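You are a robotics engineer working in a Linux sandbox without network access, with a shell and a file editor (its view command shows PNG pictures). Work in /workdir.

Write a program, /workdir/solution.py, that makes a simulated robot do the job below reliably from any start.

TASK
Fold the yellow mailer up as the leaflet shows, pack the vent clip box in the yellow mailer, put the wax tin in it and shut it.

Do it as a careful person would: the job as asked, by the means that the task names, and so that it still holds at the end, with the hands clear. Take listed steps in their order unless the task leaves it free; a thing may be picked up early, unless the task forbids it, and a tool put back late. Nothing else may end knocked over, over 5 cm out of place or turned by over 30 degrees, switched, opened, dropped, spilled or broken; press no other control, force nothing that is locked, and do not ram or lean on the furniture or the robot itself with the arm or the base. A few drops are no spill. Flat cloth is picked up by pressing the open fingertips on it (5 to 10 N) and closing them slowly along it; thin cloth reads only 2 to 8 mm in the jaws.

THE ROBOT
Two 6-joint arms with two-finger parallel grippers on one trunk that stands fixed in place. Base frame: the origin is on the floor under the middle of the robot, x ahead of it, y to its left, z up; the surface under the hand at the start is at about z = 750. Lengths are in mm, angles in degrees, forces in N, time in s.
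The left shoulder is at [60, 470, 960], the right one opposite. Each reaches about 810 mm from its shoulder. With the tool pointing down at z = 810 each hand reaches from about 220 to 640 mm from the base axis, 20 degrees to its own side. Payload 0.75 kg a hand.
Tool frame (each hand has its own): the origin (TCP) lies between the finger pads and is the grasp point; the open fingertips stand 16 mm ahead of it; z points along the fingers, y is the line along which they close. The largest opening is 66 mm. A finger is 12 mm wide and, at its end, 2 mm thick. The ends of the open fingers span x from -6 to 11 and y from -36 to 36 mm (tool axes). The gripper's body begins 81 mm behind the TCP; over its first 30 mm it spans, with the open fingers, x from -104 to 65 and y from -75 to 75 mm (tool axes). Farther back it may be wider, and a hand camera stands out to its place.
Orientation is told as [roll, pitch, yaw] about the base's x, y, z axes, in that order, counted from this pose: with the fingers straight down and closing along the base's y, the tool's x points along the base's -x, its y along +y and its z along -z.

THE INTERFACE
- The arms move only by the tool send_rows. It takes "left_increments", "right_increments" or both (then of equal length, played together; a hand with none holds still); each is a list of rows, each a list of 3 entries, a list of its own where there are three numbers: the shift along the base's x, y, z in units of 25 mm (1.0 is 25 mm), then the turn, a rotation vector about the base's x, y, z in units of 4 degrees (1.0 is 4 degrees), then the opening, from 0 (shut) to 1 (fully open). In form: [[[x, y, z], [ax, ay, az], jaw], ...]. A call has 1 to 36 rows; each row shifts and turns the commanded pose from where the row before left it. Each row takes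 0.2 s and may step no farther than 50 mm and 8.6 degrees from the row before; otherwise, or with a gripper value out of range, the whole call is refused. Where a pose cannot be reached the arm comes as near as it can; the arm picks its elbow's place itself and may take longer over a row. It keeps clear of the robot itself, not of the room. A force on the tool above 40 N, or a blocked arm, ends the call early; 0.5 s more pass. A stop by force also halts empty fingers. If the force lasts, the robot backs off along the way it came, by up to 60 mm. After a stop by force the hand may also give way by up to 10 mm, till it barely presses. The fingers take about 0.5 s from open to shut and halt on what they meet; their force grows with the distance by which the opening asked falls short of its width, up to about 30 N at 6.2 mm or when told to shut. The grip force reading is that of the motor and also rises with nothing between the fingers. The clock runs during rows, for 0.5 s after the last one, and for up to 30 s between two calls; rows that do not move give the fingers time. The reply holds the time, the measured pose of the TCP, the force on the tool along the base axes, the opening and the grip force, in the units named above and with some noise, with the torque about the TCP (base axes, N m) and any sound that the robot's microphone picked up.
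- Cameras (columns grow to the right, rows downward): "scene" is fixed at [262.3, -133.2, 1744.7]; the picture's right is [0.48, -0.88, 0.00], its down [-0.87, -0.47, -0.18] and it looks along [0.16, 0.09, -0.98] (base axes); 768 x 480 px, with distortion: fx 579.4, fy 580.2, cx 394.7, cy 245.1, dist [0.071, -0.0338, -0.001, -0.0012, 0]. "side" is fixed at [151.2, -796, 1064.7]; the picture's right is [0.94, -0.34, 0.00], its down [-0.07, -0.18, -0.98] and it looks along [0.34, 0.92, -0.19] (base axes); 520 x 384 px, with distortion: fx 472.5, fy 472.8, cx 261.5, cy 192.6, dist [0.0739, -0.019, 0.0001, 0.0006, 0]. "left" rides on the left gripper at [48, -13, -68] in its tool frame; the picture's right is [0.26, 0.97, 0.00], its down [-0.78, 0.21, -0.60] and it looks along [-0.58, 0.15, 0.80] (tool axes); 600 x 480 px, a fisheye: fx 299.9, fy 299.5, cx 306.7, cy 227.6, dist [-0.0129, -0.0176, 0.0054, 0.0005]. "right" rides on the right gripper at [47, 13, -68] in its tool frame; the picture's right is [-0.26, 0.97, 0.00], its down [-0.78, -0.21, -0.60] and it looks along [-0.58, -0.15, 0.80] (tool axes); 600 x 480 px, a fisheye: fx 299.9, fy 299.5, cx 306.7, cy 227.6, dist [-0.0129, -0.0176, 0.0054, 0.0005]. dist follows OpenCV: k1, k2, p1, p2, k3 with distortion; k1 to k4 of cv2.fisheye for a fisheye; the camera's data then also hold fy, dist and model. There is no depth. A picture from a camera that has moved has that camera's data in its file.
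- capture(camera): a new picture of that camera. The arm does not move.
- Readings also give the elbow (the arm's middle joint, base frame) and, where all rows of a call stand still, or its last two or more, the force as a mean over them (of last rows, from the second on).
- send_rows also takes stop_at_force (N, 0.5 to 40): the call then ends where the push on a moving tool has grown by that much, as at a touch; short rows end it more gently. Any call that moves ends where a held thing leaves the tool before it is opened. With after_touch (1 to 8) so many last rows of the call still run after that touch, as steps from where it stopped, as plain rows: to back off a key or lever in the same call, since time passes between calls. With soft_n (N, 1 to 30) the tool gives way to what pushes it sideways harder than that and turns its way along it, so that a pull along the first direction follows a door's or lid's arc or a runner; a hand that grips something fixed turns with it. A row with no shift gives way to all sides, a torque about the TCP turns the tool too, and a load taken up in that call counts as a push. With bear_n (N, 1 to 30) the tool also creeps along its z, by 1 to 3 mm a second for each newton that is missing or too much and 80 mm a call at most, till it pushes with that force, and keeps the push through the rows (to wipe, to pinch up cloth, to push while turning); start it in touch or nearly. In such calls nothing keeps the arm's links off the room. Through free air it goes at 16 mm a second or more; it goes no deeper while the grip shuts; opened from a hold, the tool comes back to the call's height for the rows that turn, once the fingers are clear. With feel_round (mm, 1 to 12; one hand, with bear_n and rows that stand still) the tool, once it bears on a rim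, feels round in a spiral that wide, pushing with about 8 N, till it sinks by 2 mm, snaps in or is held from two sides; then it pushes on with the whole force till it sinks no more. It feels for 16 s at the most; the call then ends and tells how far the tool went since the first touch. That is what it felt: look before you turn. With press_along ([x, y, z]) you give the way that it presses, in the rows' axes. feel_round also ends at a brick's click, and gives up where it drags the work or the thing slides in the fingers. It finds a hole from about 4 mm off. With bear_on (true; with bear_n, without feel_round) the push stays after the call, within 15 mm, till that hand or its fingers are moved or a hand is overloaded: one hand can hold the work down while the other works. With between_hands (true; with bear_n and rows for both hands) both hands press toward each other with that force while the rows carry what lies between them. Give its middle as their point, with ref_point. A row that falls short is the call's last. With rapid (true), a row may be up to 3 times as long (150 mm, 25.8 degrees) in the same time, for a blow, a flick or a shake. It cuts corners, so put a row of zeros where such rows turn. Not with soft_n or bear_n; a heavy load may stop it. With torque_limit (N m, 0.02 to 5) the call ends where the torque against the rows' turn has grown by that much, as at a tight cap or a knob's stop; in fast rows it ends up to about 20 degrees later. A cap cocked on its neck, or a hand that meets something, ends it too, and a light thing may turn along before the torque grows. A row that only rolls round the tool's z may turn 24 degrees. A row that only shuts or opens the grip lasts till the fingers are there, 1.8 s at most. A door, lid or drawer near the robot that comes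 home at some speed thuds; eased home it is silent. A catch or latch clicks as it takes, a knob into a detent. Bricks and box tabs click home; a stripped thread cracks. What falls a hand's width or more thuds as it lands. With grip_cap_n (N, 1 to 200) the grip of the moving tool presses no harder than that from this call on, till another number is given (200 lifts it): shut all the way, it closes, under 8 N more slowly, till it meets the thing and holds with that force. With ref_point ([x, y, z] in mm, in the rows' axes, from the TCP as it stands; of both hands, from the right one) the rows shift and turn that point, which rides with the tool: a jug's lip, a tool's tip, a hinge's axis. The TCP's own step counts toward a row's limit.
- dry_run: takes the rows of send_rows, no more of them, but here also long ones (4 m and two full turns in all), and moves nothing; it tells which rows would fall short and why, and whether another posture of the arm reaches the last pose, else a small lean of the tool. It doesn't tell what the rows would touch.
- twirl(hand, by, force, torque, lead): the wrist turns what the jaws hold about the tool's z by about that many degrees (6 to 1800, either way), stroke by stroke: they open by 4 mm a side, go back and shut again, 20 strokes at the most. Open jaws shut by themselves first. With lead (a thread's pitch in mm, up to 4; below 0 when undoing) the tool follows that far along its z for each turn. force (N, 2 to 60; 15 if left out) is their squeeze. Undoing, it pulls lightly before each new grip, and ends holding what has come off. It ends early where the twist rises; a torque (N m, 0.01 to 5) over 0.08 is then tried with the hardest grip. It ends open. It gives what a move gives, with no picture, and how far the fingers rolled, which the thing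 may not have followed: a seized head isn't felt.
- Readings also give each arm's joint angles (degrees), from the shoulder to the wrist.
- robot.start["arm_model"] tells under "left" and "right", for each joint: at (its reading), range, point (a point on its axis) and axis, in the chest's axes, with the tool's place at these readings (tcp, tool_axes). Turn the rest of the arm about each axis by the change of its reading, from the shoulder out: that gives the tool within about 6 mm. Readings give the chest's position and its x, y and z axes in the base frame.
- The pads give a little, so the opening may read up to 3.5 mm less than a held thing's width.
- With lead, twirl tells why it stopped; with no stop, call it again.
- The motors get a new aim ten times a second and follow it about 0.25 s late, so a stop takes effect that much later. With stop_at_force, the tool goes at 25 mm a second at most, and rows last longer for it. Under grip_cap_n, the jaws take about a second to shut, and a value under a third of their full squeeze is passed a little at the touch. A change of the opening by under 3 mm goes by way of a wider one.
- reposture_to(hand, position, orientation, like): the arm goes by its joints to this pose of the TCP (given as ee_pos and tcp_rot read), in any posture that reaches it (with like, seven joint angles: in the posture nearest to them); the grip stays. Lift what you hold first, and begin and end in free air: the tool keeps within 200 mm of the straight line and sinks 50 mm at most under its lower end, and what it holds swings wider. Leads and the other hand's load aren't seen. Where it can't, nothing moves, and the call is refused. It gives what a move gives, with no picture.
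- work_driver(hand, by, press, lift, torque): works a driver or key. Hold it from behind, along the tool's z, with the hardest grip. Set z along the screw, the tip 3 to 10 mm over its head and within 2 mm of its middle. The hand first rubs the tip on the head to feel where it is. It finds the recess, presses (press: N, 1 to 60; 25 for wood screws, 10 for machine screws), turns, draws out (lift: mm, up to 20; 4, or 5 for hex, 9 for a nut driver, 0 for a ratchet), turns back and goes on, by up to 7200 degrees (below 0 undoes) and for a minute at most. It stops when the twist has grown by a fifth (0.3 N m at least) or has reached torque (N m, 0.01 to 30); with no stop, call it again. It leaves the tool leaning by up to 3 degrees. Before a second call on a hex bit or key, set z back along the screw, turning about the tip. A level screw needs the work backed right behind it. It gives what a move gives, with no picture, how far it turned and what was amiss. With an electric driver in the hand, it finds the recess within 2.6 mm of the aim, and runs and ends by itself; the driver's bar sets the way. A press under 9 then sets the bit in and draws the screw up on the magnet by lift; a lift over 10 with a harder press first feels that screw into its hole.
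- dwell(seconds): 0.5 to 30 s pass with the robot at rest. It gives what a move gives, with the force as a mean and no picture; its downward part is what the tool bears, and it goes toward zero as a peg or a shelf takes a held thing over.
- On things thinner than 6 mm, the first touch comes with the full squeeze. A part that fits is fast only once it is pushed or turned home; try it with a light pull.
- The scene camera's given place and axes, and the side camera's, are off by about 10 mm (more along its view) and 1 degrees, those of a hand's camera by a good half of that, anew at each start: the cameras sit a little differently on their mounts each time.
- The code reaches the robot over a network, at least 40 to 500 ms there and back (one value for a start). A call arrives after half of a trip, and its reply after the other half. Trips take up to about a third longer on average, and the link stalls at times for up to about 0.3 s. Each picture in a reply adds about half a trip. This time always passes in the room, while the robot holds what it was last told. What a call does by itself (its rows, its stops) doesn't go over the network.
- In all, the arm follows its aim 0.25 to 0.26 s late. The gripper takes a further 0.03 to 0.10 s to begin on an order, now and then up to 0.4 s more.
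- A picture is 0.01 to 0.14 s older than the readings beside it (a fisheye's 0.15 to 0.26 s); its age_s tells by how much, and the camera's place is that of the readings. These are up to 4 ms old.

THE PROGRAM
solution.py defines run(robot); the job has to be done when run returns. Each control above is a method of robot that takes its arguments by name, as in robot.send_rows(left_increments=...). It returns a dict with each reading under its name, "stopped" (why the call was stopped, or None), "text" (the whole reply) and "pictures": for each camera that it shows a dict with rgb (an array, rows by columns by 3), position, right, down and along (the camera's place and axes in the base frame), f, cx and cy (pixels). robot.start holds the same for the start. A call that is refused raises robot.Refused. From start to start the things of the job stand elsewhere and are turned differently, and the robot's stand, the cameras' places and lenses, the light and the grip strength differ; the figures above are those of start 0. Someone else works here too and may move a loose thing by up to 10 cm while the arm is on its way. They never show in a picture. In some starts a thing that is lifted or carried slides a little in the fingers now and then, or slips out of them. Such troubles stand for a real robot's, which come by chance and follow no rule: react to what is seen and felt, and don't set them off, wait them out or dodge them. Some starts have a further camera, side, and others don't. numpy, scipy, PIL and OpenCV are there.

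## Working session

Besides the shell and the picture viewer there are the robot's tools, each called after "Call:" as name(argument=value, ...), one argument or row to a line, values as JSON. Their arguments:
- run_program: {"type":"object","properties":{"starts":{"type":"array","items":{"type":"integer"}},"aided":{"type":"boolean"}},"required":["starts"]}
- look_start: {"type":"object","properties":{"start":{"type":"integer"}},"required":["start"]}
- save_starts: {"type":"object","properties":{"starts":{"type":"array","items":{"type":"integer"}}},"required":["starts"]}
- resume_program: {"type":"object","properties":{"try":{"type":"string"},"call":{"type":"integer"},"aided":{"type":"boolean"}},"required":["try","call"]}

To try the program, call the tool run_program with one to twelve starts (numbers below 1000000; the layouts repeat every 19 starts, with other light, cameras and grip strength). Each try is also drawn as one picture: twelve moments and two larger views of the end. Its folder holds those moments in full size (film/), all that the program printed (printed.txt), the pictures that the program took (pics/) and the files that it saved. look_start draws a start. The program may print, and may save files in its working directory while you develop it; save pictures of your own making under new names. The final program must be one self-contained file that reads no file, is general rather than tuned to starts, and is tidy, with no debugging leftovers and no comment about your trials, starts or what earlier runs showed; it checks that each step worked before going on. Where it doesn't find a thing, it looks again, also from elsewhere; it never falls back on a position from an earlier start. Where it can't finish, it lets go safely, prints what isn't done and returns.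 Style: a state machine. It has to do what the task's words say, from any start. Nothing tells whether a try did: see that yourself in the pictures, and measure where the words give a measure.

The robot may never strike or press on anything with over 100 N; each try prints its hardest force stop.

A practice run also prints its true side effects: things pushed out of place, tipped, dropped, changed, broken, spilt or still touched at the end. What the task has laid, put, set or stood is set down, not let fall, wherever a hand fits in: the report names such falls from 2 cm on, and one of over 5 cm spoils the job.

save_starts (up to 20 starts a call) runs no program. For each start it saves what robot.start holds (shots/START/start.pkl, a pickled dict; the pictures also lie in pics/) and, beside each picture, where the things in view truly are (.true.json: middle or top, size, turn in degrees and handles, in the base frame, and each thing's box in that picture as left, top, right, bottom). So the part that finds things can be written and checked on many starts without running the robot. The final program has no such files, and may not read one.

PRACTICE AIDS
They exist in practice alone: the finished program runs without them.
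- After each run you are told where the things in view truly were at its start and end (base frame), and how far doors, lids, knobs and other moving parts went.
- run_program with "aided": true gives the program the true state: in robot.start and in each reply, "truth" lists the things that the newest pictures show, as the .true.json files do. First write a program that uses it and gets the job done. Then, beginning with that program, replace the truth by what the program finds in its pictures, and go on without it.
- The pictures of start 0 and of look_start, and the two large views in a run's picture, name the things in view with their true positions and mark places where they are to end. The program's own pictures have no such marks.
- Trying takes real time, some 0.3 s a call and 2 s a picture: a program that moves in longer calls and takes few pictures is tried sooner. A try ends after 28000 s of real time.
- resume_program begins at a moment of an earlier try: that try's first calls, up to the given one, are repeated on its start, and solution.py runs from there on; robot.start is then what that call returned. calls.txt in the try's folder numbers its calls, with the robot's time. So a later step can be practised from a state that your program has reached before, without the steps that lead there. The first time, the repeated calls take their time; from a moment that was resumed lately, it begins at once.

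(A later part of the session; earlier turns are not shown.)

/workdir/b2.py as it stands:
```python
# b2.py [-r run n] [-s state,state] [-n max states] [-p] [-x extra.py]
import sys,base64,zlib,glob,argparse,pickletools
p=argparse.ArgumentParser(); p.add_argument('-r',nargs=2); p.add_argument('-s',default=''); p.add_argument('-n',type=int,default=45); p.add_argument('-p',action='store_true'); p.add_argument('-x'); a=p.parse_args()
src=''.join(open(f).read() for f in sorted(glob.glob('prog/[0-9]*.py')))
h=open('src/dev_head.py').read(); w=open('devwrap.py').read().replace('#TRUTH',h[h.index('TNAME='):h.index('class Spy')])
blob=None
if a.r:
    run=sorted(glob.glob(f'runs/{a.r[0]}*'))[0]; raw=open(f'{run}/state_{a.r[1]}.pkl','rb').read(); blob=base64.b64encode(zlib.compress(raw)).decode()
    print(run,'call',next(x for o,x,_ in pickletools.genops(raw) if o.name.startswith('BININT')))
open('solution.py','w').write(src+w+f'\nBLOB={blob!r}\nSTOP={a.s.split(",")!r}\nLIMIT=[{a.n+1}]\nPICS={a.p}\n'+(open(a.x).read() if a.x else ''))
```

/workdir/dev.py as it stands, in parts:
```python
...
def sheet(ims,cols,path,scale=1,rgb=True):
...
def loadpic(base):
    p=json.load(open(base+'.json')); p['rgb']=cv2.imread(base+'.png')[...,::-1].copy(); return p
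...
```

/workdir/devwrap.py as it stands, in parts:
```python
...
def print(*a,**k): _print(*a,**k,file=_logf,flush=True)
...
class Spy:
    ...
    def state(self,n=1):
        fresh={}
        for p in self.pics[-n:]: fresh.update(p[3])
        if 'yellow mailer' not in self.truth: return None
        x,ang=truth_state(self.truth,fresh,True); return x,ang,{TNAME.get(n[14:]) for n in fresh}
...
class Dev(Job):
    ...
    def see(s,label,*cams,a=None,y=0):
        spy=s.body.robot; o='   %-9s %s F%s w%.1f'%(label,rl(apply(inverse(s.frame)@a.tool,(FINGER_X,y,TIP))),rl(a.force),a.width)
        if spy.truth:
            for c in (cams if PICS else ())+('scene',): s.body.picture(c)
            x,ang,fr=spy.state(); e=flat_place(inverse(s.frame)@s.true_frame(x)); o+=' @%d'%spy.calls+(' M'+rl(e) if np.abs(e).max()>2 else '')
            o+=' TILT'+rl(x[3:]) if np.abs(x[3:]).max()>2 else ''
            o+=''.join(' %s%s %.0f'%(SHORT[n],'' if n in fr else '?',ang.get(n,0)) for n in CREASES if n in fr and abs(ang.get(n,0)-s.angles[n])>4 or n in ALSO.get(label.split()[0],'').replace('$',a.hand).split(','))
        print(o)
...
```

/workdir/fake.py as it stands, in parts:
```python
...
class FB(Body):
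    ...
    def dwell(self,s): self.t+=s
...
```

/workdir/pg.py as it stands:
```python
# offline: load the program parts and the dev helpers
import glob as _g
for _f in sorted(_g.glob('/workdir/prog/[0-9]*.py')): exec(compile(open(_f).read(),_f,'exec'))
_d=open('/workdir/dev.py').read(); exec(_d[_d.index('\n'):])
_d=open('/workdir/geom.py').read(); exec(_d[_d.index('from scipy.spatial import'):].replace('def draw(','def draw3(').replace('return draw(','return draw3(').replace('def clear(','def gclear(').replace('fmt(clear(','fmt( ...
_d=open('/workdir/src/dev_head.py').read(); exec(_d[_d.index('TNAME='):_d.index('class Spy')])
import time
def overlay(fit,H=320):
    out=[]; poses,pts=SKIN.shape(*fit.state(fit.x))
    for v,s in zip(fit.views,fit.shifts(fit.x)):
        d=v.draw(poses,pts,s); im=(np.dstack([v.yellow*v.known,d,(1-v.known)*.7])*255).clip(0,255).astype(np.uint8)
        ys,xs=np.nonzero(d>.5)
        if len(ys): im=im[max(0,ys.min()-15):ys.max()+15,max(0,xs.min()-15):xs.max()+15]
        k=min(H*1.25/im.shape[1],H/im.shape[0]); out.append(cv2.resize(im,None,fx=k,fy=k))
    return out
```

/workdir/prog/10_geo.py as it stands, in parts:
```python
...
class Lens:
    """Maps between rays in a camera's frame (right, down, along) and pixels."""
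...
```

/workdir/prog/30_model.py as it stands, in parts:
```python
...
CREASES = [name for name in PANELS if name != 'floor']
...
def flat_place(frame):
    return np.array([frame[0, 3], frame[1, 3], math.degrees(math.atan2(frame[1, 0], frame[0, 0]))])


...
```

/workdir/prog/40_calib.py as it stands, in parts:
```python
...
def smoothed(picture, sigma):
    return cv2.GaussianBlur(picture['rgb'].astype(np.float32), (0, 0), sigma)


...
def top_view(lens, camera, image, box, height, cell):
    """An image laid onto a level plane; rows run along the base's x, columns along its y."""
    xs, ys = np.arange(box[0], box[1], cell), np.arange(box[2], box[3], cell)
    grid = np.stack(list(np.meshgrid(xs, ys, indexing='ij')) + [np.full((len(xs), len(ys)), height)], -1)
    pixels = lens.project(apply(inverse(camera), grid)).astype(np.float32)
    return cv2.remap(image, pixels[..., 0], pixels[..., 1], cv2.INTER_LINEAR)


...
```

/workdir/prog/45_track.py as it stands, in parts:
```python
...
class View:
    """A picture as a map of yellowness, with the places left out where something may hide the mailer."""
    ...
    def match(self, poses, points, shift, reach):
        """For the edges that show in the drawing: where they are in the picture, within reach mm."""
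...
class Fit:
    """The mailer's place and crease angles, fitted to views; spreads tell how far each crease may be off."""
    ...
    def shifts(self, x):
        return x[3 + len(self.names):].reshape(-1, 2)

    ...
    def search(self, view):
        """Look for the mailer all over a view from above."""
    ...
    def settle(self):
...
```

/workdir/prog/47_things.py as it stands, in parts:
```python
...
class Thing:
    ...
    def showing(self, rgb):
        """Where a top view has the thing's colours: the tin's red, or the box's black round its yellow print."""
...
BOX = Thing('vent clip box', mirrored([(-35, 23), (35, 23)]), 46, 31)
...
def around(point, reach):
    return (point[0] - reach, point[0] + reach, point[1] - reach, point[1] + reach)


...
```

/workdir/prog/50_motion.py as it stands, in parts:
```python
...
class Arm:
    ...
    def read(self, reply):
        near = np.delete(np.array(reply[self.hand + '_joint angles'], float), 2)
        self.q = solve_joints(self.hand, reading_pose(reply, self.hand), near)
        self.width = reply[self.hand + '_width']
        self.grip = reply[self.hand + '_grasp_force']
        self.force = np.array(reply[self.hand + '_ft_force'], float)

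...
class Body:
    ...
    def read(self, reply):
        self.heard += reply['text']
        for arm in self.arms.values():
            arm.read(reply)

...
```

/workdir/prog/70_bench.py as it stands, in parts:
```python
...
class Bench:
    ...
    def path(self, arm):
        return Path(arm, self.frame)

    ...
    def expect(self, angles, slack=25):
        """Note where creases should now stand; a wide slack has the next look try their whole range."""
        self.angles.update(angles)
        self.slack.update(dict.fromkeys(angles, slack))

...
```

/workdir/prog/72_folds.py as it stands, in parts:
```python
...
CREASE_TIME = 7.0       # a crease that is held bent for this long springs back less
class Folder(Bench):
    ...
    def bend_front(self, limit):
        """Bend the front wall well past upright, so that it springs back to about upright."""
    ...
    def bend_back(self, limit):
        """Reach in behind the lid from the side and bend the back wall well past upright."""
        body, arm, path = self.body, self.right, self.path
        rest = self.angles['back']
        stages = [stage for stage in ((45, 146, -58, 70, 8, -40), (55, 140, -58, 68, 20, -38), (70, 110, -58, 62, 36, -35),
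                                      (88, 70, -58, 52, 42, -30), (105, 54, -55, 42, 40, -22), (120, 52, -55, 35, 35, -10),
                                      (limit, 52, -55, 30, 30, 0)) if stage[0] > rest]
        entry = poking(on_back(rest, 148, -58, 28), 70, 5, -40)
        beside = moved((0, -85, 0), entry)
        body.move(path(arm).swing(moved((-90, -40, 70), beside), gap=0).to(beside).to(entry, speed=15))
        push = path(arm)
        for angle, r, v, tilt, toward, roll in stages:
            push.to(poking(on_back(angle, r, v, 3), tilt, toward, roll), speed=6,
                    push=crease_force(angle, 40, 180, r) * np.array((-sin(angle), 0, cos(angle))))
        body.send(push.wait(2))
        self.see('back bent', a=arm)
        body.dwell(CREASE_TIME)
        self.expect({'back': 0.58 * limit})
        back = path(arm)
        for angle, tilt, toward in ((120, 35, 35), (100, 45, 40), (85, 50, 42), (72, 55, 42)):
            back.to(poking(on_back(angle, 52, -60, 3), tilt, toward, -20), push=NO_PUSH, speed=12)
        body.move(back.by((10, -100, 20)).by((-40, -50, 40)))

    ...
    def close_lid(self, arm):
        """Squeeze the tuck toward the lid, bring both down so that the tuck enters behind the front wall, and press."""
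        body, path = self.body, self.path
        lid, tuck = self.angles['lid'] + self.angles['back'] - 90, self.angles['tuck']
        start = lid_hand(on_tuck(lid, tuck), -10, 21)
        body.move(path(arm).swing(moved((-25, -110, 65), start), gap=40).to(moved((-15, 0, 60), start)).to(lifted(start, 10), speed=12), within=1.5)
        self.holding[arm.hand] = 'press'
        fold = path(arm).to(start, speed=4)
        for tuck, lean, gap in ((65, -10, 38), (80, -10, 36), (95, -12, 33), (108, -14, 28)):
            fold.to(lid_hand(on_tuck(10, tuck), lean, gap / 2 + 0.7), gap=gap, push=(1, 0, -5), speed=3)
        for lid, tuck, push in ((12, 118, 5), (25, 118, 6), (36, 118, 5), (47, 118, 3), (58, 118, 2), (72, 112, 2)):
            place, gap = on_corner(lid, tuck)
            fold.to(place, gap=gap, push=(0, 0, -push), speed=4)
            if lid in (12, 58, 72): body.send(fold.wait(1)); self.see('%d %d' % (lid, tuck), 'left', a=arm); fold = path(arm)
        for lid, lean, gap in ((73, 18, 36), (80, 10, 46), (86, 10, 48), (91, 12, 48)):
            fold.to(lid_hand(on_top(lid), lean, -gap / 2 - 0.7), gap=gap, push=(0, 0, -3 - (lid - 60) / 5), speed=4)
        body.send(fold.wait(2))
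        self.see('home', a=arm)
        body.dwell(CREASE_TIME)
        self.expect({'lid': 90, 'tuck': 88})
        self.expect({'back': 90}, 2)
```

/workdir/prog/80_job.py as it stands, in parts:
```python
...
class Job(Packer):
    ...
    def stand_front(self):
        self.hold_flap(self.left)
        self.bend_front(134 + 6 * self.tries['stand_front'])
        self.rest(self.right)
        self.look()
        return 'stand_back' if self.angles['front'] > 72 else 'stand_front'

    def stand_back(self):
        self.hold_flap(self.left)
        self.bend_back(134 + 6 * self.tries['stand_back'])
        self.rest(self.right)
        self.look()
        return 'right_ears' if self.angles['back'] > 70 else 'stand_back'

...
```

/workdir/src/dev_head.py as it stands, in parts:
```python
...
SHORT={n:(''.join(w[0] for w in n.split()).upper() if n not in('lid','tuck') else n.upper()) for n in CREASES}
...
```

```bash
cd /workdir; python3 - <<'E'
s=open('prog/80_job.py').read()
s=s.replace("self.bend_front(134 + 6 * self.tries['stand_front'])","self.bend_front(146 + 2 * self.tries['stand_front'])").replace("self.bend_back(134 + 6 * self.tries['stand_back'])","self.bend_back(146 + 2 * self.tries['stand_back'])")
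open('prog/80_job.py','w').write(s)
s=open('prog/72_folds.py').read()
s=s.replace("""        self.see('back bent', a=arm)
        body.dwell(CREASE_TIME)""","""        self.see('back bent', a=arm)
        body.dwell(3 * CREASE_TIME)""")
s=s.replace("self.expect({'lid': 90, 'tuck': 88})","self.expect({'lid': 90, 'tuck': 88}, 15)")
open('prog/72_folds.py','w').write(s)
E
python3 fake.py 30 2>&1 | grep -E "stand_|other|!!|q5|reach|BIG|stand "; python3 b2.py -n 26
cat > sm.py <<'E'
# sm.py run [-a]: condensed logs
import sys,glob,re
for r in sorted(glob.glob('/workdir/runs/%s*'%sys.argv[1])):
    if len(sys.argv)>2 and sys.argv[2][0]!='-' and not any(r.endswith('start'+a) for a in sys.argv[2].split(',')): continue
    print('##',r[14:]); o=''
    for l in open(r+'/log.txt'):
        l=l.strip()
        if l.startswith('=='):
            w=l.split(); o+='\n%s.%s@%s'%(w[1],w[2],w[4]); continue
        if l.startswith('look'):
            m=re.match(r'look\d+ (\S+)/(\d+) (\[.*?\])(.*)',l); rest=m.group(4)
            o+=' |'+(' q'+m.group(1) if float(m.group(1))<.65 else '')+m.group(3)+rest; continue
        if l.startswith('spot'):
            m=re.match(r'spot\d+ (\w+) (\w+) (None|\[.*?\]) (\S+)( true\[(.*)\])?',l)
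            if m.group(3)=='None' or not m.group(5): o+=' '+l[4:]
            else:
                a=list(map(float,m.group(3)[1:-1].split())); b=list(map(float,m.group(6).split()))
                if max(abs(a[0]-b[0]),abs(a[1]-b[1]))>(6 if m.group(2)=='scene' else 3) or float(m.group(4))<.74 or m.group(1)=='box' and abs((a[2]-b[3]+90)%180-90)>5: o+=' '+l[4:]
            continue
        if l.startswith(('calib','ahead','click True','dragged')) or 'left the tool' in l and not re.search('pack|room',o.split('\n')[-1]): continue
        if 'heard: click' in l: o+=' click'; continue
        m=re.match(r'([\w ]+?) +(\[.*?\]) F\[(.*?)\] w(\S+)( @\d+)?(.*)',l)
        if m:
            f=max(abs(float(x)) for x in m.group(3).split()); rest=m.group(6)
            if m.group(1) in('held','put','lifted','under','tilted','clamped','front ear','back ear','front up') and f<25 and 'M[' not in rest and '-a' not in sys.argv: continue
            if m.group(1) in('lifted','tilted','front up') and '-a' not in sys.argv: continue
            o+=' <%s>%s%s'%(m.group(1),' F%.0f'%f if f>=25 else '',rest); continue
        o+=' '+l
    print(o[1:])
E
```

```text
place_blank lift_front lift_back stand_front stand_back right_ears left_ears left_side right_side pack_box pack_tin right_wing left_wing fold_tuck shut_lid retire The mailer is folded, packed and shut.
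  lift_front/hook_front r: f+-front 2@4/7; rail-stand 4@4/7; f--front 5@4/7   
  lift_front/hook_front r: rail-stand 4@0/28   
  lift_back/crease_back r: rail-stand 1@2/53   
  stand_front/bend_front r: rail-stand 6@0/28; d405-other d405 12@24/28   
  stand_front/bend_front r: f+-front -2@4/16; d405-other d405 13@0/16   
  stand_back/bend_back r: f+-tuck 3@18/20; f+-right wing 4@18/20   
  stand_back/bend_back r: d405-tuck -23@4/21; f-b-lid -12@2/21; rail-right wing -12@0/21   
  left_side/roll_side l:   q5=13 
  right_side/seat_tabs r: rail-other rail 11@8/11   
  right_side/seat_tabs r: rail-other rail 11@0/7   
  right_side/seat_tabs r: rail-other rail 11@8/11   
  right_side/seat_tabs r: rail-other rail 11@0/7   
  right_side/seat_tabs r: rail-other rail 11@8/11   
  right_side/seat_tabs r: rail-other rail 11@0/7   
  shut_lid/close_lid r:    reach 607
  shut_lid/close_lid r:    reach 599
```

Call:
run_program(
  starts=[1,4,8,15],
  aided=true,
)

```text
start 1: the program ran to its end; ended at 919 s after 382 calls; force stops 0; side effects: none; picture: runs/052_start1/film.png
truly, at the start (base frame, mm): yellow mailer middle [353.0, 0.0, 751.0], turned -69.0 degrees; vent clip box middle [478.0, 285.0, 758.0], turned -34.0 degrees; yellow mailer inside top [357.0, 1.0, 753.0], turned -69.0 degrees; wax tin middle [531.0, -134.0, 758.0], turned -68.0 degrees; yellow mailer left wall top middle [298.0, 146.0, 751.0], turned to -0.0 degrees (shut 90.0, open 0.0); yellow mailer left outer wall middle [310.0, 115.0, 751.0], turned to -0.0 degrees (shut 90.0, open 0.0); yellow mailer left inner wall middle [287.0, 175.0, 751.0], turned to -0.0 degrees (shut 90.0, open 0.0); yellow mailer left back ear middle [384.0, 129.0, 751.0], turned to 0.0 degrees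 (shut 90.0, open 0.0); yellow mailer left front ear middle [245.0, 76.0, 751.0], turned to -0.0 degrees (shut 90.0, open 0.0); yellow mailer left lid wing middle [457.0, 149.0, 751.0], turned to 0.0 degrees (shut 90.0, open 0.0); yellow mailer back wall middle [424.0, 26.0, 751.0], turned to -0.0 degrees (shut 90.0, open 0.0); yellow mailer front wall middle [282.0, -27.0, 751.0], turned to 0.0 degrees (shut 90.0, open 0.0); yellow mailer lid middle [494.0, 53.0, 751.0], turned to -0.0 degrees (shut 90.0, open 0.0); green cloth middle [308.0, -466.0, 769.0]; pink cloth middle [461.0, -488.0, 764.0]; yellow mailer tuck flap middle [560.0, 77.0, 751.0], turned to -0.0 degrees (shut 90.0, open 0.0)
truly, at the end (base frame, mm): yellow mailer middle [355.0, -20.0, 751.0], turned -92.0 degrees; vent clip box middle [362.0, 17.0, 761.0], turned -4.0 degrees; yellow mailer inside top [359.0, -20.0, 753.0], turned -92.0 degrees; wax tin middle [362.0, -47.0, 761.0], turned -81.0 degrees; pivot cap middle [315.0, 415.0, 756.0], turned -90.0 degrees; green cloth middle [308.0, -466.0, 769.0]; spoiler middle [315.0, 500.0, 758.0], turned -90.0 degrees; yellow mailer right wall top middle [352.0, -110.0, 811.0], turned to 82.2 degrees (shut 90.0, open 0.0); pivot cap middle [380.0, 515.0, 756.0], turned -90.0 degrees; yellow mailer right front ear middle [321.0, -109.0, 782.0], turned to 89.3 degrees (shut 90.0, open 0.0); yellow mailer right outer wall middle [352.0, -113.0, 781.0], turned to 89.6 degrees (shut 90.0, open 0.0); yellow mailer right inner wall middle [352.0, -106.0, 783.0], turned to 97.1 degrees (shut 90.0, open 0.0); yellow mailer right lid wing middle [355.0, -100.0, 787.0], turned to 94.2 degrees (shut 90.0, open 0.0); yellow mailer right back ear middle [378.0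, -111.0, 779.0], turned to 89.4 degrees (shut 90.0, open 0.0); yellow mailer left wall top middle [358.0, 71.0, 811.0], turned to 83.8 degrees (shut 90.0, open 0.0); pink cloth middle [461.0, -488.0, 764.0]
truly, parts that move: yellow mailer left wall top turns from 90 (shut) to 0 (open) degrees: -0 at the start, -1.5 to 98.4 on the way, 83.8 at the end; yellow mailer left outer wall turns from 90 (shut) to 0 (open) degrees: -0 at the start, -0.1 to 90.4 on the way, 89.5 at the end; yellow mailer left inner wall turns from 90 (shut) to 0 (open) degrees: -0 at the start, -0 to 105.3 on the way, 95.5 at the end; yellow mailer left back ear turns from 90 (shut) to 0 (open) degrees: 0 at the start, -7.8 to 143.2 on the way, 89.4 at the end; yellow mailer left front ear turns from 90 (shut) to 0 (open) degrees: -0 at the start, -20.3 to 148.7 on the way, 89.3 at the end; yellow mailer left lid wing turns from 90 (shut) to 0 (open) degrees: 0 at the start, 0 to 159.8 on the way, 94.7 at the end; yellow mailer back wall turns from 90 (shut) to 0 (open) degrees: -0 at the start, -0 to 139.9 on the way, 90.3 at the end; yellow mailer front wall turns from 90 (shut) to 0 (open) degrees: 0 at the start, 0 to 145.5 on the way, 81.1 at the end

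start 4: the program ran to its end; ended at 466 s after 120 calls; force stops 0; side effects: none; picture: runs/052_start4/film.png
truly, at the start (base frame, mm): yellow mailer middle [378.0, 115.0, 751.0], turned -75.0 degrees; vent clip box middle [420.0, 338.0, 758.0], turned 91.0 degrees; yellow mailer inside top [382.0, 116.0, 753.0], turned -75.0 degrees; wax tin middle [339.0, -185.0, 758.0], turned 13.0 degrees; yellow mailer right front ear middle [336.0, -11.0, 751.0], turned to -0.0 degrees (shut 90.0, open 0.0); yellow mailer right outer wall middle [411.0, -4.0, 751.0], turned to -0.0 degrees (shut 90.0, open 0.0); yellow mailer right wall top middle [419.0, -35.0, 751.0], turned to -0.0 degrees (shut 90.0, open 0.0); yellow mailer right inner wall middle [428.0, -66.0, 751.0], turned to -0.0 degrees (shut 90.0, open 0.0); yellow mailer front wall middle [305.0, 95.0, 751.0], turned to 0.0 degrees (shut 90.0, open 0.0); yellow mailer right back ear middle [479.0, 29.0, 751.0], turned to 0.0 degrees (shut 90.0, open 0.0); yellow mailer back wall middle [451.0, 135.0, 751.0], turned to -0.0 degrees (shut 90.0, open 0.0); yellow mailer right lid wing middle [550.0, 55.0, 751.0], turned to 0.0 degrees (shut 90.0, open 0.0); yellow mailer left front ear middle [277.0, 201.0, 751.0], turned to -0.0 degrees (shut 90.0, open 0.0); yellow mailer lid middle [523.0, 155.0, 751.0], turned to -0.0 degrees (shut 90.0, open 0.0); yellow mailer left outer wall middle [345.0, 233.0, 751.0], turned to -0.0 degrees (shut 90.0, open 0.0); yellow mailer left back ear middle [420.0, 241.0, 751.0], turned to 0.0 degrees (shut 90.0, open 0.0)
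truly, at the end (base frame, mm): yellow mailer middle [378.0, 115.0, 751.0], turned -75.0 degrees; vent clip box middle [420.0, 338.0, 758.0], turned 91.0 degrees; yellow mailer inside top [382.0, 116.0, 753.0], turned -75.0 degrees; wax tin middle [339.0, -185.0, 758.0], turned 13.0 degrees; yellow mailer left wall top middle [336.0, 265.0, 751.0], turned to -0.0 degrees (shut 90.0, open 0.0); yellow mailer left outer wall middle [345.0, 233.0, 751.0], turned to -0.0 degrees (shut 90.0, open 0.0); yellow mailer left inner wall middle [328.0, 296.0, 751.0], turned to -0.0 degrees (shut 90.0, open 0.0); yellow mailer left front ear middle [277.0, 201.0, 751.0], turned to -0.0 degrees (shut 90.0, open 0.0); yellow mailer left back ear middle [420.0, 241.0, 751.0], turned to 0.0 degrees (shut 90.0, open 0.0); yellow mailer right inner wall middle [428.0, -66.0, 751.0], turned to -0.0 degrees (shut 90.0, open 0.0); yellow mailer left lid wing middle [495.0, 254.0, 751.0], turned to 0.0 degrees (shut 90.0, open 0.0); yellow mailer front wall middle [305.0, 95.0, 751.0], turned to 0.0 degrees (shut 90.0, open 0.0); yellow mailer back wall middle [451.0, 135.0, 751.0], turned to -0.0 degrees (shut 90.0, open 0.0); yellow mailer right wall top middle [419.0, -35.0, 751.0], turned to -0.0 degrees (shut 90.0, open 0.0); yellow mailer right front ear middle [336.0, -11.0, 751.0], turned to -0.0 degrees (shut 90.0, open 0.0); yellow mailer right outer wall middle [411.0, -4.0, 751.0], turned to -0.0 degrees (shut 90.0, open 0.0)
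truly, parts that move: yellow mailer right front ear turns from 90 (shut) to 0 (open) degrees: -0 at the start, -0 to -0 on the way, -0 at the end; yellow mailer right outer wall turns from 90 (shut) to 0 (open) degrees: -0 at the start, -0 to -0 on the way, -0 at the end; yellow mailer right wall top turns from 90 (shut) to 0 (open) degrees: -0 at the start, -0 to -0 on the way, -0 at the end; yellow mailer right inner wall turns from 90 (shut) to 0 (open) degrees: -0 at the start, -0 to -0 on the way, -0 at the end; yellow mailer front wall turns from 90 (shut) to 0 (open) degrees: 0 at the start, 0 to 0 on the way, 0 at the end; yellow mailer right back ear turns from 90 (shut) to 0 (open) degrees: 0 at the start, 0 to 0 on the way, 0 at the end; yellow mailer back wall turns from 90 (shut) to 0 (open) degrees: -0 at the start, -0 to -0 on the way, -0 at the end; yellow mailer right lid wing turns from 90 (shut) to 0 (open) degrees: 0 at the start, 0 to 0 on the way, 0 at the end

start 8: the program ran to its end; ended at 965 s after 380 calls; force stops 0; side effects: none; picture: runs/052_start8/film.png
truly, at the start (base frame, mm): yellow mailer middle [357.0, -109.0, 751.0], turned -96.0 degrees; vent clip box middle [462.0, 168.0, 758.0], turned -141.0 degrees; yellow mailer inside top [361.0, -109.0, 753.0], turned -96.0 degrees; wax tin middle [591.0, -323.0, 758.0], turned -115.0 degrees; yellow mailer left wall top middle [375.0, 46.0, 751.0], turned to -0.0 degrees (shut 90.0, open 0.0); yellow mailer left outer wall middle [371.0, 13.0, 751.0], turned to -0.0 degrees (shut 90.0, open 0.0); yellow mailer left inner wall middle [378.0, 78.0, 751.0], turned to -0.0 degrees (shut 90.0, open 0.0); yellow mailer left front ear middle [295.0, 9.0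, 751.0], turned to -0.0 degrees (shut 90.0, open 0.0); yellow mailer left back ear middle [443.0, -8.0, 751.0], turned to 0.0 degrees (shut 90.0, open 0.0); yellow mailer front wall middle [282.0, -101.0, 751.0], turned to 0.0 degrees (shut 90.0, open 0.0); yellow mailer back wall middle [433.0, -118.0, 751.0], turned to -0.0 degrees (shut 90.0, open 0.0); yellow mailer left lid wing middle [518.0, -23.0, 751.0], turned to 0.0 degrees (shut 90.0, open 0.0); yellow mailer right inner wall middle [336.0, -296.0, 751.0], turned to -0.0 degrees (shut 90.0, open 0.0); yellow mailer right back ear middle [419.0, -227.0, 751.0], turned to 0.0 degrees (shut 90.0, open 0.0); yellow mailer right wall top middle [340.0, -264.0, 751.0], turned to -0.0 degrees (shut 90.0, open 0.0); yellow mailer right lid wing middle [495.0, -228.0, 751.0], turned to 0.0 degrees (shut 90.0, open 0.0)
truly, at the end (base frame, mm): yellow mailer middle [338.0, -63.0, 751.0], turned -83.0 degrees; vent clip box middle [340.0, -20.0, 761.0], turned -178.0 degrees; yellow mailer inside top [342.0, -63.0, 753.0], turned -83.0 degrees; wax tin middle [346.0, -89.0, 761.0], turned -123.0 degrees; pivot cap middle [315.0, 315.0, 756.0], turned -90.0 degrees; spoiler middle [315.0, 400.0, 758.0], turned -90.0 degrees; yellow mailer right wall top middle [349.0, -153.0, 811.0], turned to 82.4 degrees (shut 90.0, open 0.0); pivot cap middle [380.0, 415.0, 756.0], turned -90.0 degrees; yellow mailer right front ear middle [321.0, -156.0, 781.0], turned to 89.4 degrees (shut 90.0, open 0.0); yellow mailer right outer wall middle [349.0, -156.0, 781.0], turned to 89.6 degrees (shut 90.0, open 0.0); yellow mailer right inner wall middle [349.0, -149.0, 783.0], turned to 96.8 degrees (shut 90.0, open 0.0); yellow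 mailer right lid wing middle [350.0, -142.0, 787.0], turned to 95.8 degrees (shut 90.0, open 0.0); yellow mailer right back ear middle [375.0, -150.0, 779.0], turned to 89.4 degrees (shut 90.0, open 0.0); orange cloth middle [497.0, 340.0, 757.0]; green cloth middle [308.0, -566.0, 769.0]; yellow mailer lid middle [338.0, -63.0, 808.0], turned to 91.8 degrees (shut 90.0, open 0.0)
truly, parts that move: yellow mailer left wall top turns from 90 (shut) to 0 (open) degrees: -0 at the start, -1.4 to 98.2 on the way, 83.9 at the end; yellow mailer left outer wall turns from 90 (shut) to 0 (open) degrees: -0 at the start, -0.1 to 90.4 on the way, 89.5 at the end; yellow mailer left inner wall turns from 90 (shut) to 0 (open) degrees: -0 at the start, -0 to 103 on the way, 95.4 at the end; yellow mailer left front ear turns from 90 (shut) to 0 (open) degrees: -0 at the start, -24.4 to 150.2 on the way, 89.4 at the end; yellow mailer left back ear turns from 90 (shut) to 0 (open) degrees: 0 at the start, -6.8 to 144.8 on the way, 89.4 at the end; yellow mailer front wall turns from 90 (shut) to 0 (open) degrees: 0 at the start, 0 to 147 on the way, 86.7 at the end; yellow mailer back wall turns from 90 (shut) to 0 (open) degrees: -0 at the start, -0 to 139.4 on the way, 91.1 at the end; yellow mailer left lid wing turns from 90 (shut) to 0 (open) degrees: 0 at the start, 0 to 162.8 on the way, 96.4 at the end

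start 15: the program ran to its end; ended at 884 s after 402 calls; force stops 0; side effects: none; picture: runs/052_start15/film.png
truly, at the start (base frame, mm): yellow mailer middle [367.0, 131.0, 751.0], turned -81.0 degrees; vent clip box middle [499.0, 334.0, 758.0], turned -18.0 degrees; yellow mailer inside top [371.0, 132.0, 753.0], turned -81.0 degrees; wax tin middle [495.0, -61.0, 758.0], turned 146.0 degrees; yellow mailer right inner wall middle [395.0, -55.0, 751.0], turned to -0.0 degrees (shut 90.0, open 0.0); yellow mailer right wall top middle [390.0, -23.0, 751.0], turned to -0.0 degrees (shut 90.0, open 0.0); yellow mailer right outer wall middle [386.0, 9.0, 751.0], turned to -0.0 degrees (shut 90.0, open 0.0); yellow mailer right front ear middle [310.0, 11.0, 751.0], turned to -0.0 degrees (shut 90.0, open 0.0); yellow mailer right back ear middle [457.0, 33.0, 751.0], turned to 0.0 degrees (shut 90.0, open 0.0); yellow mailer left inner wall middle [339.0, 317.0, 751.0], turned to -0.0 degrees (shut 90.0, open 0.0); yellow mailer front wall middle [292.0, 120.0, 751.0], turned to 0.0 degrees (shut 90.0, open 0.0); yellow mailer left wall top middle [344.0, 285.0, 751.0], turned to -0.0 degrees (shut 90.0, open 0.0); yellow mailer left outer wall middle [349.0, 253.0, 751.0], turned to -0.0 degrees (shut 90.0, open 0.0); yellow mailer left back ear middle [424.0, 251.0, 751.0], turned to 0.0 degrees (shut 90.0, open 0.0); yellow mailer right lid wing middle [531.0, 51.0, 751.0], turned to 0.0 degrees (shut 90.0, open 0.0); pivot cap middle [315.0, 465.0, 756.0], turned -90.0 degrees
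truly, at the end (base frame, mm): yellow mailer middle [319.0, 0.0, 751.0], turned -88.0 degrees; vent clip box middle [319.0, 43.0, 761.0], turned 179.0 degrees; yellow mailer inside top [323.0, 0.0, 753.0], turned -88.0 degrees; wax tin middle [321.0, -29.0, 761.0], turned 138.0 degrees; green cloth middle [308.0, -416.0, 769.0]; pivot cap middle [315.0, 465.0, 756.0], turned -90.0 degrees; yellow mailer right wall top middle [322.0, -91.0, 811.0], turned to 80.5 degrees (shut 90.0, open 0.0); yellow mailer left wall top middle [317.0, 90.0, 811.0], turned to 83.2 degrees (shut 90.0, open 0.0); pink cloth middle [461.0, -438.0, 764.0]; spoiler middle [315.0, 550.0, 758.0], turned -90.0 degrees; yellow mailer right front ear middle [291.0, -91.0, 782.0], turned to 89.3 degrees (shut 90.0, open 0.0); yellow mailer right outer wall middle [322.0, -94.0, 781.0], turned to 89.6 degrees (shut 90.0, open 0.0); yellow mailer left outer wall middle [317.0, 93.0, 781.0], turned to 89.6 degrees (shut 90.0, open 0.0); yellow mailer right inner wall middle [322.0, -87.0, 783.0], turned to 98.7 degrees (shut 90.0, open 0.0); yellow mailer left front ear middle [286.0, 89.0, 782.0], turned to 89.3 degrees (shut 90.0, open 0.0); yellow mailer right lid wing middle [323.0, -81.0, 787.0], turned to 94.4 degrees (shut 90.0, open 0.0)
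truly, parts that move: yellow mailer right inner wall turns from 90 (shut) to 0 (open) degrees: -0 at the start, -0 to 106.1 on the way, 98.7 at the end; yellow mailer right wall top turns from 90 (shut) to 0 (open) degrees: -0 at the start, -1.2 to 89.4 on the way, 80.5 at the end; yellow mailer right outer wall turns from 90 (shut) to 0 (open) degrees: -0 at the start, -0.1 to 90.4 on the way, 89.6 at the end; yellow mailer right front ear turns from 90 (shut) to 0 (open) degrees: -0 at the start, -19 to 150.9 on the way, 89.3 at the end; yellow mailer right back ear turns from 90 (shut) to 0 (open) degrees: 0 at the start, -6.8 to 139.9 on the way, 89.4 at the end; yellow mailer left inner wall turns from 90 (shut) to 0 (open) degrees: -0 at the start, -0 to 106.8 on the way, 96 at the end; yellow mailer front wall turns from 90 (shut) to 0 (open) degrees: 0 at the start, 0 to 145 on the way, 81.5 at the end; yellow mailer left wall top turns from 90 (shut) to 0 (open) degrees: -0 at the start, -1.5 to 97.4 on the way, 83.2 at the end
```

```bash
cd /workdir; python3 sm.py 052
```

```text
## 052_start1
1.survey@0 off [ 2.8 -0. ] edge 256 blank [353 -0 21]
2.make_room@25 aside vent clip box [480.5 279.  -34. ] [556. 214.]
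3.make_room@49 aside wax tin [ 534.5 -133.5    0. ] [ 556. -216.]
4.make_room@71 73 tin scene None 0.25 true[555 -218 758 -68]
5.place_blank@76 |[4 0 20] |[2 -4 1]
6.place_blank@93 |[2 -4 1] |[1 1 -0]
7.lift_front@110 |[5 -3 1] F 34
8.lift_back@123 |[1 -1 0] F 34 B 38
9.stand_front@136 <front bent> F 142 LFE -9 RFE -9 |[3 -1 1] F 80(86) B 37 LFE 0(-7) RFE 0(-7)
10.stand_back@145 <back bent> B 138 LFE -7 LBE -4 RFE -7 RBE -4 |[2 -0 1] F 80(86) B 81 LFE 0(-7) RFE 0(-7)
11.right_ears@155 |[3 -0 1] F 76 B 73 LFE 0(-7) RFE 88 RBE 85
12.left_ears@169 |[4 0 1] F 76 B 73 LFE 92 LBE 86
13.left_side@187 |[4 -0 1] F 76 B 73 |[7 -12 1] F 76 B 73 |[7 -13 1] F 88 B 85 RFE 107 RBE 103 <90 72> M[1 -7 -0] F 89 B 86 LO 89 LT 98 LI 43 RFE 113 RBE 108 <in> M[-0 -5 0] F 88 B 86 LO 90 LT 71 LI 105 click <stroked> F27 M[1 -7 -0] F 88 B 86 LT 81 <rolled> M[1 -7 -0] F 88 B 85 LT 83 RBE 84 |[9 -19 1] F 87 B 83 LI 105(97) RFE 88 RBE 86
14.right_side@226 <90 72> M[2 0 0] F 87 B? 82 RO 90 RT 90 RI 51 <in> F? 86 B? 83 RO 90 RT 71 RI 105 click <stroked> F29 M[3 1 1] F? 87 B? 83 RT 81 <rolled> M[4 1 1] F? 87 B? 82 RT 83 |[14 -17 1] RI 102(97)
15.pack_box@250 |[14 -17 1] |[14 -17 1] packed [ 4.8 30.4 -1.1]
16.pack_tin@281 |[14 -17 1] |[14 -17 1] packed [  6.1 -26.8  -1.4]
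17.right_wing@312 |[12 -16 2] <wing> M[-2 2 -1] RW 161 |[10 -13 1] RW 96 |[10 -13 1]
18.left_wing@336 |[10 -16 -0] RW 99(94) <wing> M[-2 -4 1] LW 160 RW 94 |[9 -19 1] LW 93 RW 99(94)
19.fold_tuck@353 <tuck> LID 10 TUCK 86 RW 94 |[7 -20 -1] TUCK 50
20.shut_lid@365 <12 118> LID 9 TUCK 118 <58 118> M[-3 -0 -0] B 91 LID 56 TUCK 123 <72 112> M[3 -1 -0] B 91 LID 78 TUCK 98 <home> F25 F 81 LID 93 TUCK 87 |[6 -19 -2] LID 90 TUCK 84
21.retire@381 The mailer is folded, packed and shut. end t919
## 052_start15
1.survey@0 off [ 2.3 -2.3] edge 256 blank [367 131 8]
2.make_room@25 aside wax tin [497.1 -64.5   0. ] [ 556. -186.]
3.make_room@49
4.place_blank@51 |[18 99 8] |[6 11 2]
5.place_blank@70 |[5 11 2] |[3 -2 -0]
6.place_blank@87 |[3 -2 -0] |[3 -1 -0]
7.place_blank@104 |[3 -1 -0] |[1 1 0]
8.lift_front@123 |[5 -1 1] F 35
9.lift_back@135 |[1 3 1] F 35 B 39
10.stand_front@148 <front bent> F 142 LFE -8 RFE -8 |[2 2 1] F 85 B 39 LFE 0(-6) RFE 0(-6)
11.stand_back@157 <back bent> B 138 LFE -6 LBE -4 RFE -6 RBE -4 |[1 2 1] F 85 B 82 LFE 0(-6) RFE 0(-6)
12.right_ears@167 <front ear> M[3 -1 1] F 77 LFE -6 RFE 151 <back ear> M[3 -1 1] F 77 B 74 LFE -6 RFE 89 RBE 139 |[4 1 1] F 77 B 74 LFE 0(-6) RFE 92 RBE 85
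13.left_ears@181 <front ear> M[3 0 -0] LFE 150 <back ear> M[3 1 -0] LFE 90 LBE 143 |[6 2 1] F 76 B 72 LFE 89 LBE 85
14.left_side@199 |[7 2 1] F 76 B 73 |[10 -14 1] F 77 B 73 |[11 -15 1] F 85 B 84 RFE 108 RBE 105(98) <90 72> M[4 -11 1] F 86 B 85 LO 90 LT 97 LI 45 RFE 113 <in> M[2 -6 1] F 86 B 85 LO 90 LT 70 LI 107 click <stroked> M[2 -7 0] F 86 B 85 LT 81 RFE 104 RBE 90 <rolled> M[2 -7 1] F 83 B 85 LT 82 RFE 89 RBE 83 |[9 -21 2] F 82 B 83 LT 74(82) RFE 92 RBE 84
15.right_side@240 <under> M[3 -0 -0] RO 11 RT 7 RI 6 <90 72> M[3 -1 0] F 82 B? 83 RBE 90 RO 90 RT 89 RI 51 <in> M[2 -2 0] F? 81 B? 83 RBE 89 RO 90 RT 70 RI 106 click <stroked> M[4 -1 0] F? 82 B? 83 RT 81 <rolled> M[5 -1 0] F? 82 B? 84 RT 82 |[9 -23 2] e[-4 0 0]
16.pack_box@265 <held> M[4 -0 -0] |[8 -23 2] e[-4 0 -0] LID 5(0) <put> M[4 -0 -0] LID 0 |[7 -22 1] e[-4 0 -0] packed [ 0.2 32.2 -1.3]
17.pack_tin@300 <held> M[4 -0 0] |[8 -22 1] e[-4 -0 -0] LID 4(0) <put> M[3 0 0] LID 0 |[7 -24 2] e[-3 0 -0] packed [  3.5 -27.6  -2.1]
18.right_wing@331 |[-2 -20 3] e[-4 0 -0] <wing> M[0 1 -3] RW 161 |[-6 -18 0] e[-4 1 -0] RW 93 |[-5 -18 1] e[-4 0 -0]
19.left_wing@354 |[-13 -20 0] e[-4 0 -0] <wing> M[-0 -3 3] LW 160 |[-18 -24 3] e[-5 0 -0] F 86(82) LW 96 RW 99(94)
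20.fold_tuck@370 <tuck> M[-8 -4 -0] F 82 TUCK 87 RW 94 |[-33 -30 2] e[-5 0 -0] LID 7(1) TUCK 48
21.shut_lid@385 <12 118> M[5 -1 0] F 82 B 90 TUCK 114 <58 118> M[5 -1 -0] F 82 B 91 LID 57 TUCK 114 <72 112> M[8 -0 1] F 82 B 91 LID 74 TUCK 98 <home> M[2 -3 -0] F 82 B 91 LID 92 TUCK 88 |[-35 -32 1] e[-5 0 -0] LID 89 TUCK 87
22.retire@401 The mailer is folded, packed and shut. end t884
## 052_start4
1.survey@0 off [ 3.1 -1.3] edge 257 blank [378 115 15]
2.make_room@25 26 box scene [424 334 -90] 0.73 true[422 337 758 -89] aside vent clip box [423.6 334.5 -90. ] [564. 292.] 33 box left None 0.62 true[422 337 758 -89] While making room: the vent clip box is no longer where it was.
3.make_room@38 |[28 83 16] 44 box scene None 0.59 true[422 337 758 -89] aside vent clip box [423.6 334.5 -90. ] [564. 292.] 52 box left None 0.64 true[422 337 758 -89] While making room: the vent clip box is no longer where it was.
4.make_room@57 |[28 83 16] 63 box scene None 0.35 true[422 337 758 -89] aside vent clip box [423.6 334.5 -90. ] [564. 292.] 73 box left None 0.66 true[422 337 758 -89] While making room: the vent clip box is no longer where it was.
5.make_room@78 |[28 83 16] 84 box scene None 0.58 true[422 337 758 -89] aside vent clip box [422.1 334.5 -90. ] [564. 292.] 93 box left None 0.62 true[422 337 758 -89] While making room: the vent clip box is no longer where it was.
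6.make_room@98 |[28 83 16] 104 box scene None 0.36 true[422 337 758 -89] aside vent clip box [422.1 334.5 -90. ] [564. 292.] 113 box left None 0.65 true[422 337 758 -89] While making room: the vent clip box is no longer where it was. Not done: making room, placing the blank, creasing the front wall, creasing the back wall, standing the front wall up, standing the back wall up, folding the right ears, folding the left ears, folding the left side, folding the right side, packing the vent clip box, packing the wax tin, folding the right wing, folding the left wing, folding the tuck, shutting the lid, taking the hands away. end t466
## 052_start8
1.survey@0 off [2.  2.2] edge 253 blank [357 -109 -6]
2.make_room@25 aside vent clip box [463.2 171.   40. ] [554. 190.]
3.make_room@46
4.place_blank@48 |[10 -82 -6] |[7 -3 -0]
5.place_blank@64 |[7 -3 -0] |[1 -0 -0]
6.lift_front@81 |[4 -2 0] F 36
7.lift_back@93 |[-0 3 -1] F 36 B 38
8.stand_front@108 <front bent> F 143 LFE -12 RFE -12 |[2 3 -0] F 87 B 38 LFE 0(-10) RFE 0(-10)
9.stand_back@117 <back bent> B 139 LFE -10 LBE -5 RFE -10 RBE -5 |[-0 2 -1] F 87 B 82 LFE 0(-10)
10.right_ears@127 <front ear> M[8 0 2] F 76 LFE -10 RFE 160 <back ear> M[11 0 3] F 76 LFE -10 RFE 95 RBE 121 |[11 3 3] F 75 B 78 LFE 0(-10) RFE 96 RBE 72
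11.left_ears@141 |[12 4 2] F 78 B 73 LFE 91 LBE 86
12.left_side@159 |[12 4 2] F 78 B 73 |[14 -13 4] F 79 B 73 |[15 -13 4] F 89 B 84 RFE 115 RBE 101(88) <90 72> M[2 -11 1] F 91 B 86 LO 90 LT 98 LI 45 RFE 126 RBE 96 <in> M[-1 -7 2] TILT[2 1 0] F 91 B 86 LO 90 LT 72 LI 103 RFE 125 RBE 95 click <stroked> M[0 -7 1] F 91 B 86 LT 81 RFE 125 RBE 93 <rolled> M[0 -7 1] F 91 B 86 LT 83 RFE 125 RBE 95 |[5 -27 9] F 89 B 84 RFE 98 RBE 70
13.right_side@200 <90 72> F 88 B? 83 RBE 90 RO 90 RT 91 RI 52 <in> F? 89 B? 82 RFE 89 RBE 89 RO 90 RT 70 RI 106 click <stroked> F? 88 B? 83 RT 82 <rolled> F? 88 B? 82 RT 84 |[4 -27 8] RT 78(83)
14.pack_box@225 |[4 -27 8] |[4 -27 8] packed [ 0.1 30.5  2.5]
15.pack_tin@259 ! 268 stopped in row 8 (right hand): the held thing left the tool; the commanded pose is now the measured one While packing the wax tin: the wax tin is not in the fingers.
16.pack_tin@268 |[4 -27 8] LID -1 |[4 -26 7] 294 tin right None 0.64 true[346 -79 842 59] |[3 -29 8] packed [  2.1 -25.8  -8.1]
17.right_wing@307 |[2 -26 9] <wing> M[-3 2 -1] RW 162 |[-1 -24 7] RW 96 |[-1 -24 8]
18.left_wing@328 |[-4 -27 7] <wing> M[-4 -3 2] LW 162 |[-6 -31 9] LW 97
19.fold_tuck@349 <tuck> M[-3 -1 -0] LID 9 TUCK 86 |[-8 -31 8] TUCK 49
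20.shut_lid@364 <12 118> LID 10 TUCK 116 <58 118> LID 54 TUCK 117 <72 112> M[4 -2 -1] LID 74 TUCK 101 <home> M[-2 -5 -1] LID 92 TUCK 88 |[-8 -35 7] LID 86(92) TUCK 89
21.retire@379 The mailer is folded, packed and shut. end t965
```

```bash
cd /workdir; cat >> pg.py <<'E'
def rundir(r): return sorted(glob.glob('/workdir/runs/%s'%(r if '_' in r else r+'*')))[-1]
def recs(r,kind): return [x for x in pickle.load(open(rundir(r)+'/rec.pkl','rb')) if x['kind']==kind]
def callpic(r,call):
    d=rundir(r); calls=[l.split() for l in open(d+'/calls.txt')]
    fs=sorted(glob.glob(d+'/pics/*.png'),key=lambda f:int(os.path.basename(f).split('_')[0])); fs=[f for f in fs if not os.path.basename(f).startswith('000')]
    f=[f for f in fs if int(os.path.basename(f).split('_')[0])==call]
    return loadpic(f[0][:-4])
def views_of(r,rec): return [View(callpic(r,rec['call']-2+k),c) for k,c in enumerate(rec['cameras'])]
E
ls runs/052_start4/pics | grep png | sed -n 1,30p | tr '\n' ' '; head -c 600 runs/052_start4/pics/$(ls runs/052_start4/pics | grep json | sed -n 8p); grep -n capture runs/052_start4/calls.txt | head -16 | tr '\n' ' '
```

```text
000_left.png 000_right.png 000_scene.png 000_side.png 002_scene.png 004_left.png 007_left.png 009_left.png 012_left.png 014_left.png 019_right.png 021_right.png 024_right.png 026_right.png 029_right.png 031_scene.png 032_scene.png 033_scene.png 043_left.png 055_scene.png 056_left.png 057_right.png 058_scene.png 061_scene.png 062_scene.png 070_left.png 081_scene.png 082_left.png 083_right.png 084_scene.png {"position": [334.5, 170.5, 869.0], "right": [0.7761, 0.6096, -0.1613], "down": [0.4027, -0.2823, 0.8708], "along": [0.4852, -0.7408, -0.4644], "f": 299.9, "cx": 306.7, "cy": 227.6, "fy": 299.5, "dist": [-0.0129, -0.0176, 0.0054, 0.0005], "model":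 "fisheye", "age_s": 0.228}2:2 4.9 s capture 4:4 9.5 s capture 6:6 12.5 s capture 8:8 17.3 s capture 10:10 20.6 s capture 12:12 24.7 s capture 15:15 34.2 s capture 17:17 37.2 s capture 19:19 42.0 s capture 21:21 45.3 s capture 23:23 49.4 s capture 25:25 57.7 s capture 26:26 58.6 s capture 27:27 59.7 s capture 33:33 92.5 s capture 41:41 131.1 s capture 
```

```bash
cd /workdir; python3 - <<'E'
s=open('pg.py').read()
s=s.replace("""    f=[f for f in fs if int(os.path.basename(f).split('_')[0])==call]
    return loadpic(f[0][:-4])""","""    caps=[int(c[0]) for c in calls if c[-1]=='capture']
    return loadpic(fs[caps.index(call)-len(caps)][:-4])""")
open('pg.py','w').write(s)
E
cat > k7.py <<'E'
exec(open('pg.py').read())
R='052_start4'; ims=[]
for x in recs(R,'spot'):
    if x['call'] in (26,33,44,63):
        p=callpic(R,x['call']); rgb=top_view(Lens(p),x['camera'],smoothed(p,.5),around(x['true'],90),762,1.5)
        ims+=[rgb.astype(np.uint8),(BOX.showing(rgb)*255).astype(np.uint8)]
a=[cv2.resize(np.dstack([i]*3) if i.ndim==2 else i,(240,240)) for i in ims]
R='052_start15'; x=[x for x in recs(R,'look') if x['state']=='pack_box'][-1]
V=views_of(R,x); f=Fit(V,x['frame'],x['angles'],x['slack']).settle(); print(f.x[:3],flat_place(x['truth'][0]),f.shifts(f.x),f.share,f.count,{SHORT[k]:(round(f.state(f.x)[1][k]),round(x['truth'][1].get(k,0))) for k in CREASES})
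o=overlay(f,340); g=Fit(V,*x['truth'][:2],x['slack']); o2=overlay(g,340); g.settle();print(g.x[:3],g.share,g.count,g.shifts(g.x))
sheet(a,4,'pics/a.png'); sheet(o+o2,3,'pics/b.png')
E
python3 k7.py
```

```text
[359.08   8.26   1.3 ] [363.44   8.23   1.38] [[ 0.    0.01]
 [ 1.08 -1.36]
 [-0.13 -1.49]] 0.8447368421052631 321 {'F': (85, 81), 'B': (80, 83), 'LID': (5, -1), 'TUCK': (0, 0), 'LFE': (90, 89), 'LBE': (90, 89), 'LO': (90, 90), 'LT': (82, 83), 'LI': (98, 96), 'LW': (0, 1), 'RFE': (90, 89), 'RBE': (90, 89), 'RO': (90, 90), 'RT': (82, 81), 'RI': (98, 98), 'RW': (0, 0)}
[360.67   8.6    1.22] 0.7947368421052632 302 [[ 0.01  0.01]
 [ 1.38 -1.7 ]
 [-0.43 -1.56]]
```

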